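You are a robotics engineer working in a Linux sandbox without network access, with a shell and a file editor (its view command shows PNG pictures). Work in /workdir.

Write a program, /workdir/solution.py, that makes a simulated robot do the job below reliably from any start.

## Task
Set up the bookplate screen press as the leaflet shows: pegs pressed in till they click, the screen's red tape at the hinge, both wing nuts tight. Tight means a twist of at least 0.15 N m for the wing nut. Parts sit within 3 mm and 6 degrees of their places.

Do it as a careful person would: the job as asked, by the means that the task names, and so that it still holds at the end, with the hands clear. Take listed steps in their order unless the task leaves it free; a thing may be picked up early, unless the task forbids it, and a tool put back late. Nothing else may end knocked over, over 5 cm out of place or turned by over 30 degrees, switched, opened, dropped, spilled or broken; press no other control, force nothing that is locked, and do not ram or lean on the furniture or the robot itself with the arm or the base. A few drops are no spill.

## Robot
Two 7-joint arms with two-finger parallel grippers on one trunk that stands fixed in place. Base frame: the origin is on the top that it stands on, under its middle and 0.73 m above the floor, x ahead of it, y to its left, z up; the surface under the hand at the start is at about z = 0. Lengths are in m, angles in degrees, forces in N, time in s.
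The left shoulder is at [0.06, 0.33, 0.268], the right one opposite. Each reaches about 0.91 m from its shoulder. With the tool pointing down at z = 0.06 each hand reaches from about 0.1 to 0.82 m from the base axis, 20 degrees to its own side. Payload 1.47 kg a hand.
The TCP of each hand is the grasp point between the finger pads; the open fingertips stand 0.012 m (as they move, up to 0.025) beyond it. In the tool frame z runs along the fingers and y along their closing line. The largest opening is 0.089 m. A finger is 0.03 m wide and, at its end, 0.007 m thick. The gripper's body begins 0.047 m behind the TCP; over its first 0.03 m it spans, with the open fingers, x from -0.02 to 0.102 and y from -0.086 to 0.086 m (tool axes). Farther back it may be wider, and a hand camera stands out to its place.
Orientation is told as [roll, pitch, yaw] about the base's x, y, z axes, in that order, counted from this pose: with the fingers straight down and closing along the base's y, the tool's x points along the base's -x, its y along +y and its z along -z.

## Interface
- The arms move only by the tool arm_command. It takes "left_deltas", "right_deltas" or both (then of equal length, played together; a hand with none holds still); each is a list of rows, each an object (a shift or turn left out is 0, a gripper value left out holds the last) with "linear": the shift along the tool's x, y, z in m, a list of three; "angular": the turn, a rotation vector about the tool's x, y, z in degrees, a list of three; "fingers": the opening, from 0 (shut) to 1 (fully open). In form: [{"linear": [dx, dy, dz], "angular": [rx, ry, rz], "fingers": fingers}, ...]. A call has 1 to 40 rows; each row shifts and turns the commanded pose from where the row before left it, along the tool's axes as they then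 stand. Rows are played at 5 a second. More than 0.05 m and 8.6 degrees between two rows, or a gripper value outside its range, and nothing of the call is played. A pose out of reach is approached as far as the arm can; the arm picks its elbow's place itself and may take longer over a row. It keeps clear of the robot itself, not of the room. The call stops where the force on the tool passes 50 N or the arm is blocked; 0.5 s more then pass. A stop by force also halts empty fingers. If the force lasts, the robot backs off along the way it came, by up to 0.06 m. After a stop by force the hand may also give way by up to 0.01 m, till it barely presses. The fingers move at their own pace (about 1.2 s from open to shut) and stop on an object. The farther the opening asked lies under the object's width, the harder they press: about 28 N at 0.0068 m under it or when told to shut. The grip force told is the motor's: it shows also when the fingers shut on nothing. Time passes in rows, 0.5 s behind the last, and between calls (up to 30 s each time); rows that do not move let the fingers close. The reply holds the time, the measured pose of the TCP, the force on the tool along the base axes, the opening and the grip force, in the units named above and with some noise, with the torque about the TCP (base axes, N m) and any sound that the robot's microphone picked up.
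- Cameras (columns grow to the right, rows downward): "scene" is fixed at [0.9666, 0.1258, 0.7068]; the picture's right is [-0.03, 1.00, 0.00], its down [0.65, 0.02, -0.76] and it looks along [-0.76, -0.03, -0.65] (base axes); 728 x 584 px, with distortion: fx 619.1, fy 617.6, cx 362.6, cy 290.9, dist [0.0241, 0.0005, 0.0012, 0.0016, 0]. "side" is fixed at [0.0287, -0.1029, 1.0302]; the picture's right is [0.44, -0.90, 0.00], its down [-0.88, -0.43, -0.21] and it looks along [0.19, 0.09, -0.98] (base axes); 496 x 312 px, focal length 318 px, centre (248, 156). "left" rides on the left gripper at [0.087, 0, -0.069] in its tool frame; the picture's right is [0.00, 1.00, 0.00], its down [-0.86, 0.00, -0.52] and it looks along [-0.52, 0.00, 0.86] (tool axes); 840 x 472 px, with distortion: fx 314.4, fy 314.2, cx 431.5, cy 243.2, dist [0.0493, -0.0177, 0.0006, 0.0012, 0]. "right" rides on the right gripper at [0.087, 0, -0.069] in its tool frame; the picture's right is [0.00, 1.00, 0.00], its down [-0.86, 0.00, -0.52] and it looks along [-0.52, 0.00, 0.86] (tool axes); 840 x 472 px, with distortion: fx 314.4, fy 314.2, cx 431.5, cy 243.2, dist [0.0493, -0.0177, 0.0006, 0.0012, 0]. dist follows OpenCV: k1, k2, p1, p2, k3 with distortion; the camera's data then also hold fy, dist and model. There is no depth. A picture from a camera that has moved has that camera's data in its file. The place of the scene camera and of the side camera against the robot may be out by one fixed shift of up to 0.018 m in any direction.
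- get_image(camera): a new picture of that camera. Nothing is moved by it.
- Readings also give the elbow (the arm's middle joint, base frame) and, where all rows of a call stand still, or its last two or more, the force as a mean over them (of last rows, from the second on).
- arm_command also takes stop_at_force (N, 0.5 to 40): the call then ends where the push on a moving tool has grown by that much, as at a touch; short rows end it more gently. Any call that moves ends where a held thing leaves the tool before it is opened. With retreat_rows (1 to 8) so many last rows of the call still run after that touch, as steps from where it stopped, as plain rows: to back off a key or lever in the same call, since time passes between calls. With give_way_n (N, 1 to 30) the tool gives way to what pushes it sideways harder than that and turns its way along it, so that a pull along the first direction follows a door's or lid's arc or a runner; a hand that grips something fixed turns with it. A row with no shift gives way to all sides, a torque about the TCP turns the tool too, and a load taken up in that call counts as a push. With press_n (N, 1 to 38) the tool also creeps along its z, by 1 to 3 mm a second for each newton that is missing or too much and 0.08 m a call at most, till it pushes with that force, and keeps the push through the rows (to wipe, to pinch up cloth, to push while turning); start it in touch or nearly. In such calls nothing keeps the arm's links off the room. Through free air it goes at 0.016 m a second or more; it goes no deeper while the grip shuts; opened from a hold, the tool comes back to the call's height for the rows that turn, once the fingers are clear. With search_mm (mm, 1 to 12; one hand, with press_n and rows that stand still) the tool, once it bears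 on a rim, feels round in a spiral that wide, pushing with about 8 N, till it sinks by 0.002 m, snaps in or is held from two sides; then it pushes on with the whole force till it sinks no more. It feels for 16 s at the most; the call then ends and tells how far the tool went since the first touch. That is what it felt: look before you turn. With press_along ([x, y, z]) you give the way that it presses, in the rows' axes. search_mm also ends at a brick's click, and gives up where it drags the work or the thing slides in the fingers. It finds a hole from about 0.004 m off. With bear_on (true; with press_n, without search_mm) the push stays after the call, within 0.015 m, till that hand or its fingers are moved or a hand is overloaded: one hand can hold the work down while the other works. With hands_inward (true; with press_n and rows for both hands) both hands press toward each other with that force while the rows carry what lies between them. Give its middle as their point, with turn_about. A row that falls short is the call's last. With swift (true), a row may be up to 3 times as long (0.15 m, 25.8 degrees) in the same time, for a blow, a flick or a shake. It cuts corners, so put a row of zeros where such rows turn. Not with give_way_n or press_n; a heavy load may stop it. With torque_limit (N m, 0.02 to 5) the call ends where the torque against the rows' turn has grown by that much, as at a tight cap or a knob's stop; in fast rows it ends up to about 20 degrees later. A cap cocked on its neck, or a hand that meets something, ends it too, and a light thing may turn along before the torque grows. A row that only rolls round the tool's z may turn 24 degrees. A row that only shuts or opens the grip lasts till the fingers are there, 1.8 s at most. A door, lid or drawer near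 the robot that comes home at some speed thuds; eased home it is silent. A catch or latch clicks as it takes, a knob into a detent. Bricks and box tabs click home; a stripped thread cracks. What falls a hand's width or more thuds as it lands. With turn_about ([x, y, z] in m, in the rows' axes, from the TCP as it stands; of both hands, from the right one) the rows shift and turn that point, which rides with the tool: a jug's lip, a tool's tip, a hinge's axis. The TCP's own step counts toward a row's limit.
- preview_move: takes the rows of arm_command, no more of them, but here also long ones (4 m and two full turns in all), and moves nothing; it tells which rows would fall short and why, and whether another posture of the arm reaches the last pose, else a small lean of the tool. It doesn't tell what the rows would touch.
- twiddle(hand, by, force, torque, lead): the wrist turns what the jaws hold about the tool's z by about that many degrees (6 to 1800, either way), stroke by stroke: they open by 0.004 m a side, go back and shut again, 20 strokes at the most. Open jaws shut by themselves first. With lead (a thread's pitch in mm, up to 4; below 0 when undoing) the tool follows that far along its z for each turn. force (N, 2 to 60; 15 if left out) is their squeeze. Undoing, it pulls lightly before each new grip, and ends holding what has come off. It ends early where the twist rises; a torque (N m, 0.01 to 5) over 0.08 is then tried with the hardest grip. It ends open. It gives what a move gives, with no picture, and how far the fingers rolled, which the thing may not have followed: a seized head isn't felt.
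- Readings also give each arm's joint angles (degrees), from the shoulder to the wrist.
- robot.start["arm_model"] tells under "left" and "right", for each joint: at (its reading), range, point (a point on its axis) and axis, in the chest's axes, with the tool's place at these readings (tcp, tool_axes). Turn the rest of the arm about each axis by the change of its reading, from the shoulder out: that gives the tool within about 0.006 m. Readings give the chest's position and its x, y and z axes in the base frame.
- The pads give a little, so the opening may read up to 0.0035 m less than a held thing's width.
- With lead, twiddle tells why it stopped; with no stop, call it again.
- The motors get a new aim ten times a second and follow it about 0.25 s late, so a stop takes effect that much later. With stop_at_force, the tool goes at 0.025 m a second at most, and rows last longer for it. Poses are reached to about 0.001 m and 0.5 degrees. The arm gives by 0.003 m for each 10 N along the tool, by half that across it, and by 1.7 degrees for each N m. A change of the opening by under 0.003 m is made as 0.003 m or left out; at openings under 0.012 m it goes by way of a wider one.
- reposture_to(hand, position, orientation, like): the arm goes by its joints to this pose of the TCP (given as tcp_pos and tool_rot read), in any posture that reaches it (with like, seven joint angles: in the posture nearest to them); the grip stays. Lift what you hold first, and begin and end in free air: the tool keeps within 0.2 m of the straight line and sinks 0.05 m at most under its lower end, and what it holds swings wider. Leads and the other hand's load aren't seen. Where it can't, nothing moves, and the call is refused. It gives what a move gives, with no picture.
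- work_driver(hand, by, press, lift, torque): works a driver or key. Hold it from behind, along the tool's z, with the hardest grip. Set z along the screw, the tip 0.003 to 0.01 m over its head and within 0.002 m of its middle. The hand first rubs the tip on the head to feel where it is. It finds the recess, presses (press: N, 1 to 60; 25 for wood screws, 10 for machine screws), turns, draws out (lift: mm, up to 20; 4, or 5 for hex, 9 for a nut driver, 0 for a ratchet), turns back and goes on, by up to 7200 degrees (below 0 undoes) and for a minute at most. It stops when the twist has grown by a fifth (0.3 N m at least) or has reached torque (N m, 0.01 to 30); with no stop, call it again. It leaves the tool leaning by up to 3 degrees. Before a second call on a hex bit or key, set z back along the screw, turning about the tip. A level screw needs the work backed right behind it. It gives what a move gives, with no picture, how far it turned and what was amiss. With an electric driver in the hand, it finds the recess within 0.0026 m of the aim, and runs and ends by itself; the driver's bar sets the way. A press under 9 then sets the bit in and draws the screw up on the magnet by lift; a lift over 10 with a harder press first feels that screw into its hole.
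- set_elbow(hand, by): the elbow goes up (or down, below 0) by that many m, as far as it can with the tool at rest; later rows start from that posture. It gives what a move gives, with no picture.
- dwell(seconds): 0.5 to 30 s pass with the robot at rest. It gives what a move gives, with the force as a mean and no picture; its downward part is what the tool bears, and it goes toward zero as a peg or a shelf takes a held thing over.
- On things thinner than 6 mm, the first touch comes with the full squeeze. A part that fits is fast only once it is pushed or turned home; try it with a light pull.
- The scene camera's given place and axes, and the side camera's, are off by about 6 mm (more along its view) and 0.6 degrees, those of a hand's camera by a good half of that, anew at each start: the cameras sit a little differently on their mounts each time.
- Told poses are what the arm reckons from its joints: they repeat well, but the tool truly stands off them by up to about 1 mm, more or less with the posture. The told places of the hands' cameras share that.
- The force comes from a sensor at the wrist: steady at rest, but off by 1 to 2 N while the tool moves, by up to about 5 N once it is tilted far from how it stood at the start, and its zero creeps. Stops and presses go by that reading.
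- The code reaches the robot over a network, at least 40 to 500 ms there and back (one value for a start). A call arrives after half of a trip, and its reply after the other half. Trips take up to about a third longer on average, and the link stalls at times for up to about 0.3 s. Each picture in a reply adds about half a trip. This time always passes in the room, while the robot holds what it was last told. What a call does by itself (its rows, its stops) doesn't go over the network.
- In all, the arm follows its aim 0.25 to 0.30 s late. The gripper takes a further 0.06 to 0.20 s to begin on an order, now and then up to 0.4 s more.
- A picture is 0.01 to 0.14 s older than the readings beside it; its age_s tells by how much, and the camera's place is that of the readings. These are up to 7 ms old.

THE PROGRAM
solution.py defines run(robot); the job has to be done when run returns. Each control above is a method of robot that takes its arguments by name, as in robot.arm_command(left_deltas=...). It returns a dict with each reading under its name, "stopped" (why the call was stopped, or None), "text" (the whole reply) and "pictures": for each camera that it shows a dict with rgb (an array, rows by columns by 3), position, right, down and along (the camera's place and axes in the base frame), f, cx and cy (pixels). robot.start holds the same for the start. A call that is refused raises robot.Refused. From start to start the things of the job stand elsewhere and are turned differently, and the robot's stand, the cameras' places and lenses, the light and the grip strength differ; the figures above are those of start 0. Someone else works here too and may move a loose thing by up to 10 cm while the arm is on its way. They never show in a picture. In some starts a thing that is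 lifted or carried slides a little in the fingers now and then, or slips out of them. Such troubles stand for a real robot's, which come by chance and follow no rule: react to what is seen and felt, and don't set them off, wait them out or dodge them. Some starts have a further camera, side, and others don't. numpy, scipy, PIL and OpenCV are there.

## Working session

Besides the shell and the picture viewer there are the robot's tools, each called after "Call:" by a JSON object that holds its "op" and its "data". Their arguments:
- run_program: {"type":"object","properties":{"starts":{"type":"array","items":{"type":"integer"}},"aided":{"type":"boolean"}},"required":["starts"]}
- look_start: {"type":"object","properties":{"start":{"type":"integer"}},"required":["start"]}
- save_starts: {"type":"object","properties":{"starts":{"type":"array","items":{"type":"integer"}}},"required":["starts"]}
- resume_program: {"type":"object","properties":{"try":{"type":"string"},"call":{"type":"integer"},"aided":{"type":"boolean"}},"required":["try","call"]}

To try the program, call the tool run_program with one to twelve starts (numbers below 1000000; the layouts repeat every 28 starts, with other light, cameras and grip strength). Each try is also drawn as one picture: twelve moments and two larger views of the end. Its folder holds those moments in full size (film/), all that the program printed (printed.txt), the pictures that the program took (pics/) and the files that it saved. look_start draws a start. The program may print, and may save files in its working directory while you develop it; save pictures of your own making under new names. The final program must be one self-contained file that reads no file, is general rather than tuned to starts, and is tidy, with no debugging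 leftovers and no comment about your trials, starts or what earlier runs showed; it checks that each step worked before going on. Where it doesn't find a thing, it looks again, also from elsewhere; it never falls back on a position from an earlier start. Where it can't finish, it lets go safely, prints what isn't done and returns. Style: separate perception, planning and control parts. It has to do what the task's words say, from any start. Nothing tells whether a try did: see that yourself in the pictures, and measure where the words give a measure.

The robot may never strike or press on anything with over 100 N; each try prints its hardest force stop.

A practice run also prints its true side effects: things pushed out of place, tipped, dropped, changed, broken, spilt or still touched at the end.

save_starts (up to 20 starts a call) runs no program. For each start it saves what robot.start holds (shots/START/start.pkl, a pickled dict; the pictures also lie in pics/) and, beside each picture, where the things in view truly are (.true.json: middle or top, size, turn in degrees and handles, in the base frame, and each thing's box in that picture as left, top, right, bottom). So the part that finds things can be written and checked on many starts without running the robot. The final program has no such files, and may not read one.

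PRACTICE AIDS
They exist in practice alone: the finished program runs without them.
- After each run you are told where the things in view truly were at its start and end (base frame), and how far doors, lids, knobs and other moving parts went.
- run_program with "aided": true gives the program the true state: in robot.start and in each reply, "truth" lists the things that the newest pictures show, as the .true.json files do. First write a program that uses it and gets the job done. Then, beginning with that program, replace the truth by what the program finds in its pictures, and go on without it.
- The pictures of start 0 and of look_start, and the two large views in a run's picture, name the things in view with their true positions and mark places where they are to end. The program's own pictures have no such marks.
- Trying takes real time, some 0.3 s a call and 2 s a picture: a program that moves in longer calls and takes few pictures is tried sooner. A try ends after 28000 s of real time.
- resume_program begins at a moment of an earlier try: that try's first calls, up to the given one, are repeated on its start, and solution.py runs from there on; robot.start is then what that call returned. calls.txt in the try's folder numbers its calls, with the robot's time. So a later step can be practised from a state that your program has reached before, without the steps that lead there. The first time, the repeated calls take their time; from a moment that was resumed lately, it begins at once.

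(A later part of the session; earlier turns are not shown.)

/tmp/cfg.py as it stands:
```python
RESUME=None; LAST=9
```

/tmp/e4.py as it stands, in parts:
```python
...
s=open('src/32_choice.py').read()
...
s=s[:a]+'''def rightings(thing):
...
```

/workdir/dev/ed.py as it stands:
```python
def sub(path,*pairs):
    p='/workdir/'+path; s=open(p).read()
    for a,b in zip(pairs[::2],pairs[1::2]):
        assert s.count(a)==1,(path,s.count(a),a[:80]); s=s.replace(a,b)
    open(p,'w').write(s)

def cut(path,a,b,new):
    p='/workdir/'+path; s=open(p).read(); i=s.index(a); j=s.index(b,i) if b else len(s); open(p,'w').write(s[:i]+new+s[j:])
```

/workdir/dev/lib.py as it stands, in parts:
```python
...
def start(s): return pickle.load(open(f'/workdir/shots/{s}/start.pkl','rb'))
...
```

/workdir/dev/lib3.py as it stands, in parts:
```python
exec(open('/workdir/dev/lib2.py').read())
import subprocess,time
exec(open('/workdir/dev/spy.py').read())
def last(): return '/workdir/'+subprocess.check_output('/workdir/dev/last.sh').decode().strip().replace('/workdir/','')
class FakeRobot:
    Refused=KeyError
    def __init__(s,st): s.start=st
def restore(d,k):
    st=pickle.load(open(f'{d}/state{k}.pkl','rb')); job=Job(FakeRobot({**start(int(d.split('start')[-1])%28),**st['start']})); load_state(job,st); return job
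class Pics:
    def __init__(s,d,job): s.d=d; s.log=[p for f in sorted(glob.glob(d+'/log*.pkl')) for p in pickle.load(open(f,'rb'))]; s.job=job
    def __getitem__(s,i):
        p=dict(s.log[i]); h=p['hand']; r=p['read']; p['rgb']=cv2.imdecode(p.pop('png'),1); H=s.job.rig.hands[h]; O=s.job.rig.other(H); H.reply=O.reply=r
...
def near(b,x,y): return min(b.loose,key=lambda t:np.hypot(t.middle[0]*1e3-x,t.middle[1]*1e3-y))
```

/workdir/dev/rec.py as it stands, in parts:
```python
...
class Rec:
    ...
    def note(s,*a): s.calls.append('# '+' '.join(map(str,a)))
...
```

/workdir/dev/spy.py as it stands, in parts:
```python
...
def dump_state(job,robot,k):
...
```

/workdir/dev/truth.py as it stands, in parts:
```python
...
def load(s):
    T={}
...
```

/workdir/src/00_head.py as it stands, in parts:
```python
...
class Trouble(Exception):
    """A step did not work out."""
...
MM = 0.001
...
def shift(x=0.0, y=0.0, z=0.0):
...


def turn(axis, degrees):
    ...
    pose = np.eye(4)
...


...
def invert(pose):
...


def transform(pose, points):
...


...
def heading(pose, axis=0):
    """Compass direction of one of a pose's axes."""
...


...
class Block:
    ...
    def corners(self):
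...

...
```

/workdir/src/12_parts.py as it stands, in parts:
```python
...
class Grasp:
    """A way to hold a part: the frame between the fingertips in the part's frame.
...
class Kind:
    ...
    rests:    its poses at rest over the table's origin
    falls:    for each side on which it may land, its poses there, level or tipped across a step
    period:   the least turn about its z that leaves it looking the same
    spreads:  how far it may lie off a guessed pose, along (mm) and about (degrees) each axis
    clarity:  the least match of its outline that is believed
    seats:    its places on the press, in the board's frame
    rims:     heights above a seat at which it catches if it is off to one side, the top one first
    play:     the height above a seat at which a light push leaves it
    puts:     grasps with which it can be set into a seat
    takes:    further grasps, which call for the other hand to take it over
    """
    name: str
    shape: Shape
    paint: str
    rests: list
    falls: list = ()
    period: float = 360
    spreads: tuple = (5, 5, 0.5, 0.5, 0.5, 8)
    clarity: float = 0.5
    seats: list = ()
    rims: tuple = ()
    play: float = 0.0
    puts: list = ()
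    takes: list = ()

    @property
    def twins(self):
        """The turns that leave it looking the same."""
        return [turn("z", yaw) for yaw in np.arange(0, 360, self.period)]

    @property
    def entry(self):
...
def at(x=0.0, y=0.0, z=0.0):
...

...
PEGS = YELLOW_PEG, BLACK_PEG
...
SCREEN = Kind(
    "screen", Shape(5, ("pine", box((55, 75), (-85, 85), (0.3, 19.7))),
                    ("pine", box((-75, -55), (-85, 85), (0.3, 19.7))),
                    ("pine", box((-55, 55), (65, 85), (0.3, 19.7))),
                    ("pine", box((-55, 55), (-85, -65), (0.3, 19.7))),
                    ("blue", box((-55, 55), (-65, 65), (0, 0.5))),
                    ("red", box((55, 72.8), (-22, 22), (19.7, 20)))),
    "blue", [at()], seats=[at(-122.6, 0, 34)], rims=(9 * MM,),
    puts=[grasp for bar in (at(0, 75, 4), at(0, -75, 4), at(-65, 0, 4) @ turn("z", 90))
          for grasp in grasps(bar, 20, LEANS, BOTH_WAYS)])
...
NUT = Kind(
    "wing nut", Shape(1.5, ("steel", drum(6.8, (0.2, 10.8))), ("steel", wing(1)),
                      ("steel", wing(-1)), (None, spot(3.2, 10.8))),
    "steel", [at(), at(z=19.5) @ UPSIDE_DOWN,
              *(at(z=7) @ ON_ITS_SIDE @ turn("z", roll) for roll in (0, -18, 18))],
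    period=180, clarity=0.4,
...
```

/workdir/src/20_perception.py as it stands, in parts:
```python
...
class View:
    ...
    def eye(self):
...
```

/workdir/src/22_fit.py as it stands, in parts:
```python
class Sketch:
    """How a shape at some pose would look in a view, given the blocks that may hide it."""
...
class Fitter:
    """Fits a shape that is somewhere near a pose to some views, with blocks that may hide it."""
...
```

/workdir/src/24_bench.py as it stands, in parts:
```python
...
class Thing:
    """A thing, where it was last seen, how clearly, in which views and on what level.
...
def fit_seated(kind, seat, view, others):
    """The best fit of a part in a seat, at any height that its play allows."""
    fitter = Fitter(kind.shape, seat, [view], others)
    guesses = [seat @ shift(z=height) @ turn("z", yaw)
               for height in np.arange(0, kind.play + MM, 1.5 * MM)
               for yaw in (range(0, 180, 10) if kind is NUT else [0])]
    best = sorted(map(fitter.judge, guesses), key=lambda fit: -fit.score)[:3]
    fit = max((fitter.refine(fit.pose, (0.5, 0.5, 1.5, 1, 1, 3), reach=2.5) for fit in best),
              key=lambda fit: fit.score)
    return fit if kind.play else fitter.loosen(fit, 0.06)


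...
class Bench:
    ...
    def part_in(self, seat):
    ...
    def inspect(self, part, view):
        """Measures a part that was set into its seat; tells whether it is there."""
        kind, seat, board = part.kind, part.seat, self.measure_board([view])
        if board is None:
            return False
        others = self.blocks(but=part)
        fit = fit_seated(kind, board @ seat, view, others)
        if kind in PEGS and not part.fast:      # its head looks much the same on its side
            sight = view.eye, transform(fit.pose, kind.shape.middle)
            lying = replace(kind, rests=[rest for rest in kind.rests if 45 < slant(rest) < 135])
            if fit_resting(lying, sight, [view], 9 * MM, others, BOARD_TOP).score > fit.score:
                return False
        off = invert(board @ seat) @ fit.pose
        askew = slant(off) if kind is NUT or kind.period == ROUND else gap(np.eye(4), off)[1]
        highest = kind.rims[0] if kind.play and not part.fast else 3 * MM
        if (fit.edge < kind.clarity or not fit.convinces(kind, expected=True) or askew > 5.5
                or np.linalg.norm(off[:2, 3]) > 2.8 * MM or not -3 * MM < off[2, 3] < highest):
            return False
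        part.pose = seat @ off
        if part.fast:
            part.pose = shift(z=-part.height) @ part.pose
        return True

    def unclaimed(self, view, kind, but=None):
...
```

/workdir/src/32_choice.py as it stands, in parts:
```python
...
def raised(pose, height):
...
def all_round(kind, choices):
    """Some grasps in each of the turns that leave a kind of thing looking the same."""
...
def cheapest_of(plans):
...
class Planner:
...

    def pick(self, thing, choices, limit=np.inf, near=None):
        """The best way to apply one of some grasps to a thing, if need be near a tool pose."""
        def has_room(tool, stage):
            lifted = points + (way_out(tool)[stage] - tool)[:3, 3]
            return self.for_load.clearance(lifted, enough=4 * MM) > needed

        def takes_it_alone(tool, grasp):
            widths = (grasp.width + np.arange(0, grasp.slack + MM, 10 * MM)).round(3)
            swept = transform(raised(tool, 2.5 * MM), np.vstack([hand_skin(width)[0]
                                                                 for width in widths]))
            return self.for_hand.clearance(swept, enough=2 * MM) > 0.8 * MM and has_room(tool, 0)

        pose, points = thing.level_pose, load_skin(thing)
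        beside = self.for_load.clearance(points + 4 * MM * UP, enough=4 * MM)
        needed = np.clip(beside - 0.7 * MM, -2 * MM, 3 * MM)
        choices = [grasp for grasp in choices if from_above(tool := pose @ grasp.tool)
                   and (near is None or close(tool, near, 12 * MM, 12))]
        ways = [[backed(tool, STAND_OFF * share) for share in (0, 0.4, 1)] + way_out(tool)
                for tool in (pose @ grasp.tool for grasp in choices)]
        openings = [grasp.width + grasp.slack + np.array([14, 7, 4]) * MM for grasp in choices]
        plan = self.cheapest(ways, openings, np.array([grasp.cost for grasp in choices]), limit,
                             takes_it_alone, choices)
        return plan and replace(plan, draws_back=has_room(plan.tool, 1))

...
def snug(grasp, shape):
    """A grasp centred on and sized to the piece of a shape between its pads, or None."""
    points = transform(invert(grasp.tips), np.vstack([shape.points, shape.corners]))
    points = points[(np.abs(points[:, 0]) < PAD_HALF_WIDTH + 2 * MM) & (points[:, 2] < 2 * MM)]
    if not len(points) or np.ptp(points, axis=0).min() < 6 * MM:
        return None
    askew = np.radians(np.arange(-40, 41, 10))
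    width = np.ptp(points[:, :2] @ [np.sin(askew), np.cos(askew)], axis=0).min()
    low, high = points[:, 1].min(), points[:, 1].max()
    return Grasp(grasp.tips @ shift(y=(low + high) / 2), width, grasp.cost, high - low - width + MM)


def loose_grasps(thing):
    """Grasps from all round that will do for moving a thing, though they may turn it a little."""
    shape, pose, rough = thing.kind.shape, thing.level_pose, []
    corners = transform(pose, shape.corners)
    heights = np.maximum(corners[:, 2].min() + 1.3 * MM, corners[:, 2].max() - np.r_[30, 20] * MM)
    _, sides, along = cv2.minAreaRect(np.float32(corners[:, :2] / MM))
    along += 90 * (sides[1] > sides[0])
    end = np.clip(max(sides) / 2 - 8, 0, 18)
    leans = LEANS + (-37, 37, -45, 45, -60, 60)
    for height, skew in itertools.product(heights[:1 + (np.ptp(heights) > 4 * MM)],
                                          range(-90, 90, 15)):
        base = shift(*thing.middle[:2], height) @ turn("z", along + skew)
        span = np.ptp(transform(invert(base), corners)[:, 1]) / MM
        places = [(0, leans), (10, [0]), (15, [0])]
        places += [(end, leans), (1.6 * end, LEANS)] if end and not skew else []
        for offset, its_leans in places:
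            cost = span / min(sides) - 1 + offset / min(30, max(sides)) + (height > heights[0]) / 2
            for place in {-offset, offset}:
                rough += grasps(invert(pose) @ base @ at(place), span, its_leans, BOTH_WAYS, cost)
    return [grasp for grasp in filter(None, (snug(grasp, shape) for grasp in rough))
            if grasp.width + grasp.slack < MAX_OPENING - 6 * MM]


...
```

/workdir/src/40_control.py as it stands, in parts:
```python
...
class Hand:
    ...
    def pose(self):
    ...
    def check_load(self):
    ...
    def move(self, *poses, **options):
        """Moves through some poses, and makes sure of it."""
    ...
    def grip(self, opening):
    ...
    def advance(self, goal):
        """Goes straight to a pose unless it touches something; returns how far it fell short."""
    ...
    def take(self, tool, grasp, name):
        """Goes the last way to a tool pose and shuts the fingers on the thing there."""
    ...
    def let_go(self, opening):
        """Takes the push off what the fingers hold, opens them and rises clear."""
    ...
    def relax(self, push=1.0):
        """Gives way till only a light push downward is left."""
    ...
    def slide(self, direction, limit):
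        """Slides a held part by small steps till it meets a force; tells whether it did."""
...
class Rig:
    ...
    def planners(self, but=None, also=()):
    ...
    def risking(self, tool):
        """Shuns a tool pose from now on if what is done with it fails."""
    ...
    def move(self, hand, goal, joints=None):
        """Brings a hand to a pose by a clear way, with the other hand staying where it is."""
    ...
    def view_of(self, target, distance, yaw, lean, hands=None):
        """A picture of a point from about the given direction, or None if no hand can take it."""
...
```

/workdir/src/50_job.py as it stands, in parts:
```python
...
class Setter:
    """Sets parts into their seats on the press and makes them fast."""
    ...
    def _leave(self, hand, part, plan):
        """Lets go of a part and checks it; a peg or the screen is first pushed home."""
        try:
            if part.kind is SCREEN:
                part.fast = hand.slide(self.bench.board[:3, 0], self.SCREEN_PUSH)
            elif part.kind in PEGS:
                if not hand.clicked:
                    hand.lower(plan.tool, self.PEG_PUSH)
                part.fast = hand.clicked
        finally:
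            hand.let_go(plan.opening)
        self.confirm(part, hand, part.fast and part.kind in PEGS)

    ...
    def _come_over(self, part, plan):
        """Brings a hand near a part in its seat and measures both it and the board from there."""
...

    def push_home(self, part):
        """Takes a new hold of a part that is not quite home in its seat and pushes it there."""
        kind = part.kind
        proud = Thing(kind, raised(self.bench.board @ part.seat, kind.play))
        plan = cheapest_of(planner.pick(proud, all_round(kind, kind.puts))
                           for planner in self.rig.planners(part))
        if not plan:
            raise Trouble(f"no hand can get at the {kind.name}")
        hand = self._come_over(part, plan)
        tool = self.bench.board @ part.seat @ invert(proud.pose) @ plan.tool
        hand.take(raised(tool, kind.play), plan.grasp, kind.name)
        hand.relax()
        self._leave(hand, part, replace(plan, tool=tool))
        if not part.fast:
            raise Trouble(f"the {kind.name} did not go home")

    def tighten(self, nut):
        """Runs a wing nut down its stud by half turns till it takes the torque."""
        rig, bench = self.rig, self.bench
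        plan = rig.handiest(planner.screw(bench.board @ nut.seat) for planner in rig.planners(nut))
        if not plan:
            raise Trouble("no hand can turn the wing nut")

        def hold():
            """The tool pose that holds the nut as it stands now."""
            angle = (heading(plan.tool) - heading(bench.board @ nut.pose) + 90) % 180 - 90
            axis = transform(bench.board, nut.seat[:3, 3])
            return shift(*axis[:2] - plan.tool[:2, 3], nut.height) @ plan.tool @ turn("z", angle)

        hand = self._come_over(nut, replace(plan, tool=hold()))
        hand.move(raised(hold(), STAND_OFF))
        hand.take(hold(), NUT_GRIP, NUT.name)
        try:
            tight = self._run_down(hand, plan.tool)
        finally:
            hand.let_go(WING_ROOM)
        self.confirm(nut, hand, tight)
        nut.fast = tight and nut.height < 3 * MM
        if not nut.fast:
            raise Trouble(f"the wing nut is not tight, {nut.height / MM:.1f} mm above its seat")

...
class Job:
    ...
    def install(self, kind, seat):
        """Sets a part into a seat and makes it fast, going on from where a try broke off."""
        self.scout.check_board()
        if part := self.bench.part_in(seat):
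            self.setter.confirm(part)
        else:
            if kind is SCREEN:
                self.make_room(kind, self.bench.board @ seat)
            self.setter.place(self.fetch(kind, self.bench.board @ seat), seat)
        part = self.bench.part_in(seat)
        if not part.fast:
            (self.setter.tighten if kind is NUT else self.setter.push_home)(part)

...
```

```bash
cd /workdir; export OMP_NUM_THREADS=1; cat > /tmp/e.py <<'E'
exec(open('/workdir/dev/ed.py').read())
sub('src/32_choice.py','''    """A grasp centred on and sized to the piece of a shape between its pads, or None."""
''','''    """A grasp centred on and sized to the piece of a shape between its pads, or None.

    It costs the more, the more the shutting fingers would turn that piece.
    """
''','''    return Grasp(grasp.tips @ shift(y=(low + high) / 2), width, grasp.cost, high - low - width + MM)
''','''    slack = high - low - width + MM
    return Grasp(grasp.tips @ shift(y=(low + high) / 2), width, grasp.cost + slack / (3 * MM), slack)
''','''    _, sides, along = cv2.minAreaRect(np.float32(corners[:, :2] / MM))
    along += 90 * (sides[1] > sides[0])
''','''    along = heading(pose, np.argmax(np.ptp(shape.corners, axis=0) * np.hypot(*pose[:2, :3])))
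    sides = np.ptp(transform(turn("z", -along), corners), axis=0)[:2] / MM
''','''    def pick(self, thing, choices, limit=np.inf, near=None):''','''    def pick(self, thing, choices, limit=np.inf, near=None, to_lift=True):''',
'''        needed = np.clip(beside - 0.7 * MM, -2 * MM, 3 * MM)
''','''        needed = np.clip(beside - 0.7 * MM, -2 * MM, 3 * MM) if to_lift else -np.inf
''')
E
python3 /tmp/e.py; grep -n "def heading" -A4 src/00_head.py; cat dev/inject2.py; cat dev/mk.sh
```

```text
82:def heading(pose, axis=0):
83-    """Compass direction of one of a pose's axes."""
84-    return float(np.degrees(np.arctan2(pose[1, axis], pose[0, axis])))
85-
86-
# practice only: lets parts fall beside their seats, to exercise the recovery code
DROPS={'jaw 1':2,'jaw 2':2}
SKIP=('yellow','platen')
def more_spies(robot,wrap,tr):
    if RESUME: return
    seed=int(robot.start['pictures']['left']['rgb'].sum())%100000; rng=np.random.default_rng(seed); hover=Setter._hover
    def new(s,h,seat):
        r=hover(s,h,seat)
        if DROPS.get(robot.tag,0):
            DROPS[robot.tag]-=1; a=rng.uniform(0,6.28); d=rng.uniform(4,12)*MM
            h.move(shift(d*np.cos(a),d*np.sin(a),rng.uniform(5,25)*MM)@h.aim@turn('x',rng.uniform(-5,5))@turn('z',rng.uniform(-10,10)))
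            robot.note('INJECT',h.load.kind.name,h.pose[:3,3]*1e3); h.grip(h.opening+8*MM); h.grip(0); n=f"{KK-1}{'de'[DROPS[robot.tag]]}"
            dump_state(JOB,robot,n); robot.note('STATE',n,'call',robot.n); h.check_load()
        return r
    Setter._hover=new
#!/bin/bash
# mk.sh [state file] [last step] [extra tail]
cd /workdir; R=None; [ -n "$1" ] && [ "$1" != - ] && R="'/workdir/$1'"
echo "RESUME=$R; LAST=${2:-99}" > /tmp/cfg.py
cat $(ls src/*.py | grep -v 90_run) dev/rec.py /tmp/cfg.py dev/spy.py $3 > solution.py; python3 -m py_compile solution.py
python3 dev/lint.py
```

```bash
cd /workdir; export OMP_NUM_THREADS=1; cat > /tmp/e.py <<'E'
exec(open('/workdir/dev/ed.py').read())
sub('src/24_bench.py','''    """The best fit of a part in a seat, at any height that its play allows."""
    fitter = Fitter(kind.shape, seat, [view], others)
    guesses = [seat @ shift(z=height) @ turn("z", yaw)
''','''    """The best fit of a part in a seat, anywhere that its play and its run allow."""
    fitter = Fitter(kind.shape, seat, [view], others)
    guesses = [seat @ shift(-back, 0, height) @ turn("z", yaw)
               for back in np.arange(0, kind.run + MM, 3 * MM)
''','''        highest = kind.rims[0] if kind.play and not part.fast else 3 * MM
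''','''        aside = np.linalg.norm(off[:2, 3])
        highest = kind.rims[0] if kind.play and not part.fast else 3 * MM
''','''                or np.linalg.norm(off[:2, 3]) > 2.8 * MM or not''','''                or aside > kind.run + 2.8 * MM or not''','''        part.pose = seat @ off
        if part.fast:
''','''        part.pose = seat @ off
        if kind.run and aside > 2 * MM:
            part.fast = False
        if part.fast:
''')
sub('src/12_parts.py','''    puts:     grasps with''','''    run:      how far it can slide back from the stop at its seat
    puts:     grasps with''','''    play: float = 0.0
''','''    play: float = 0.0
    run: float = 0.0
''','''rims=(9 * MM,),
''','''rims=(9 * MM,), run=12 * MM,
''')
cut('src/50_job.py','    def push_home','    def tighten','''    def push_home(self, part):
        """Takes a new hold of a part that is not quite home in its seat and pushes it there."""
        def present_pose():
            off = invert(part.seat) @ part.pose
            slid = shift(*off[:2, 3]) @ turn("z", heading(off)) if kind.run else np.eye(4)
            return raised(self.bench.board @ part.seat @ slid, kind.play)

        kind = part.kind
        loose = Thing(kind, present_pose())
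        plan = cheapest_of(planner.pick(loose, all_round(kind, kind.puts), to_lift=False)
                           for planner in self.rig.planners(part))
        if not plan:
            raise Trouble(f"no hand can get at the {kind.name}")
        hand, hold = self._come_over(part, plan), invert(loose.pose) @ plan.tool
        with self.rig.risking(plan.tool):
            hand.take(present_pose() @ hold, plan.grasp, kind.name)
        self._leave(hand, part, replace(plan, tool=self.bench.board @ part.seat @ hold))

    def realign(self, screen):
        """Looks whether the screen has been shifted since it was set in, and pushes it back."""
        middle = transform(self.bench.board, screen.middle)
        if view := self.rig.view_of(middle, 0.25, heading(self.bench.board), 10):
            self.bench.inspect(screen, view)
        if not screen.fast:
            self.push_home(screen)

''')
sub('src/50_job.py','''            if part.kind is SCREEN:
                part.fast = hand.slide(self.bench.board[:3, 0], self.SCREEN_PUSH)
            elif part.kind in PEGS:
                if not hand.clicked:
''','''            if part.kind is SCREEN:
                part.fast = hand.slide(self.bench.board[:3, 0], self.SCREEN_PUSH)
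            elif part.kind in PEGS:
                if not hand.clicked:
''')
E
python3 /tmp/e.py; cat > /tmp/scr2.py <<'E'
exec(open('/workdir/dev/lib3.py').read())
for d in sorted(glob.glob('/workdir/runs/046_*'))[int(sys.argv[1])::2]:
    job=restore(d,7); b=job.bench; P=Pics(d,job); s=[p for p in b.fitted if p.kind is SCREEN][0]; out=[]
    I=[i for i,p in enumerate(P.log) if p['tag']=='screen'][-2:]+[i for i,p in enumerate(P.log) if p['tag'][:6] in('spacer','wing n') and max(p['read']['left_finger_force'],p['read']['right_finger_force'])<5]
    for i in I:
        v=P[i]
        if Sketch(v,SCREEN.shape,b.board@s.seat).share<0.7 or np.linalg.norm(v.eye-transform(b.board,s.middle))>0.33 or len(out)>6: continue
        s.fast=True; ok=b.inspect(s,v); o=invert(s.seat)@s.pose; out.append(f"{o[0,3]*1e3:.1f},{o[1,3]*1e3:.1f},{heading(o):.1f}" if ok else 'X')
    print(d[-3:],' | '.join(out),flush=True)
E
python3 /tmp/scr2.py 0 & python3 /tmp/scr2.py 1; wait
```

```text
270 1.1,-0.3,0.0 | 0.9,-0.4,-0.1
280 0.9,0.4,-0.1 | 0.9,0.2,0.1
284 1.0,0.2,-0.1 | 0.7,0.0,0.1
283 0.9,-0.1,-0.1 | 1.0,-0.5,0.1
286 1.2,0.6,-0.0 | 1.2,0.5,-0.2
285 1.1,0.4,0.0 | 0.9,0.4,-0.1
288 0.8,-0.4,-0.3 | 0.8,-0.3,-0.1
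287 1.1,-0.2,0.0 | 1.1,-0.3,-0.1
290 0.9,0.1,-0.1 | 1.1,-0.4,0.1
289 1.3,-0.5,-0.0 | 0.9,-0.3,-0.0
292 1.0,0.3,-0.1 | 0.8,0.3,-0.1
291 0.7,0.1,0.0 | 0.9,-0.2,-0.1
```

```bash
cd /workdir; export OMP_NUM_THREADS=1; cat > /tmp/e.py <<'E'
exec(open('/workdir/dev/ed.py').read())
sub('src/24_bench.py','''        aside = np.linalg.norm(off[:2, 3])
''','','''        if kind.run and aside > 2 * MM:
''','''        if kind.run and off[0, 3] < -1 * MM:
''','''                or aside > kind.run + 2.8 * MM or not -3 * MM < off[2, 3] < highest):''',
'''                or np.linalg.norm(off[:2, 3]) > kind.run + 2.8 * MM
                or not -3 * MM < off[2, 3] < highest):''')
sub('src/50_job.py','''        self._leave(hand, part, replace(plan, tool=self.bench.board @ part.seat @ hold))
''','''        home = self.bench.board @ part.seat @ hold
        if kind.run:
            hand.advance(home)
        hand.relax()
        self._leave(hand, part, replace(plan, tool=home))
''','''self.rig.view_of(middle, 0.25, heading(self.bench.board), 10):''','''self.rig.view_of(middle, 0.27, heading(self.bench.board), 15):''',
'''        part = self.bench.part_in(seat)
        if not part.fast:
''','''        if seat is NUT.seats[0]:
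            self.setter.realign(self.bench.part_in(SCREEN.seats[0]))
        part = self.bench.part_in(seat)
        if not part.fast:
''')
E
python3 /tmp/e.py; grep -n "def sight_pose" -A12 src/30_planning.py; cat > dev/inject3.py <<'E'
# practice only: lets parts fall beside their seats and shifts the screen, to exercise the recovery code
DROPS={'jaw 1':1,'jaw 2':1}
SKIP=('yellow','platen','squeegee','wing nut 2')
def more_spies(robot,wrap,tr):
    if RESUME: return
    seed=int(robot.start['pictures']['left']['rgb'].sum())%100000; rng=np.random.default_rng(seed); hover=Setter._hover
    def new(s,h,seat):
        r=hover(s,h,seat)
        if DROPS.get(robot.tag,0):
            DROPS[robot.tag]-=1; a=rng.uniform(0,6.28); d=rng.uniform(4,12)*MM
            h.move(shift(d*np.cos(a),d*np.sin(a),rng.uniform(5,25)*MM)@h.aim@turn('x',rng.uniform(-5,5))@turn('z',rng.uniform(-10,10)))
            robot.note('INJECT',h.load.kind.name,h.pose[:3,3]*1e3); h.grip(h.opening+8*MM); h.grip(0); n=f"{KK-1}{'de'[DROPS[robot.tag]]}"
            dump_state(JOB,robot,n); robot.note('STATE',n,'call',robot.n); h.check_load()
        return r
    Setter._hover=new
    realign=Setter.realign; todo=[1]
    def new2(s,part):
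        if todo:
            todo.pop(); T=Thing(SCREEN,s.bench.board@part.seat)
            plan=cheapest_of(p.pick(T,SCREEN.puts,to_lift=False) for p in s.rig.planners(part))
            if plan:
                h=s._come_over(part,plan); hold=invert(T.pose)@plan.tool; h.take(s.bench.board@part.seat@hold,plan.grasp,'screen'); back=rng.uniform(2,9); yaw=rng.uniform(-1,1)*back/4
                h.advance(s.bench.board@part.seat@at(65-back)@turn('z',yaw)@at(-65)@hold); h.let_go(plan.opening); robot.note('INJECT screen',back,yaw)
        realign(s,part); robot.note('REALIGNED',(invert(part.seat)@part.pose)[:3,3]*1e3)
    Setter.realign=new2
E
grep -n SKIP dev/spy.py; dev/mk.sh - 12 dev/inject3.py
```

```text
250:def sight_pose(target, distance, yaw, lean):
251-    """The tool pose that shows a point in the free part of the picture.
252-
253-    The line of sight has the given compass direction and leans that far from the vertical.
254-    """
255-    return (shift(*target) @ turn("z", yaw) @ turn("y", -lean) @ shift(z=distance)
256-            @ turn("y", 20) @ DOWN @ shift(*-CAMERA_SEAT))
65:            if name.startswith(globals().get('SKIP',())): dump_state(job,robot,k); continue
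undefined self in top
undefined points in top
undefined enters in top
undefined leaves in top
no attribute part.tolist 2130
```

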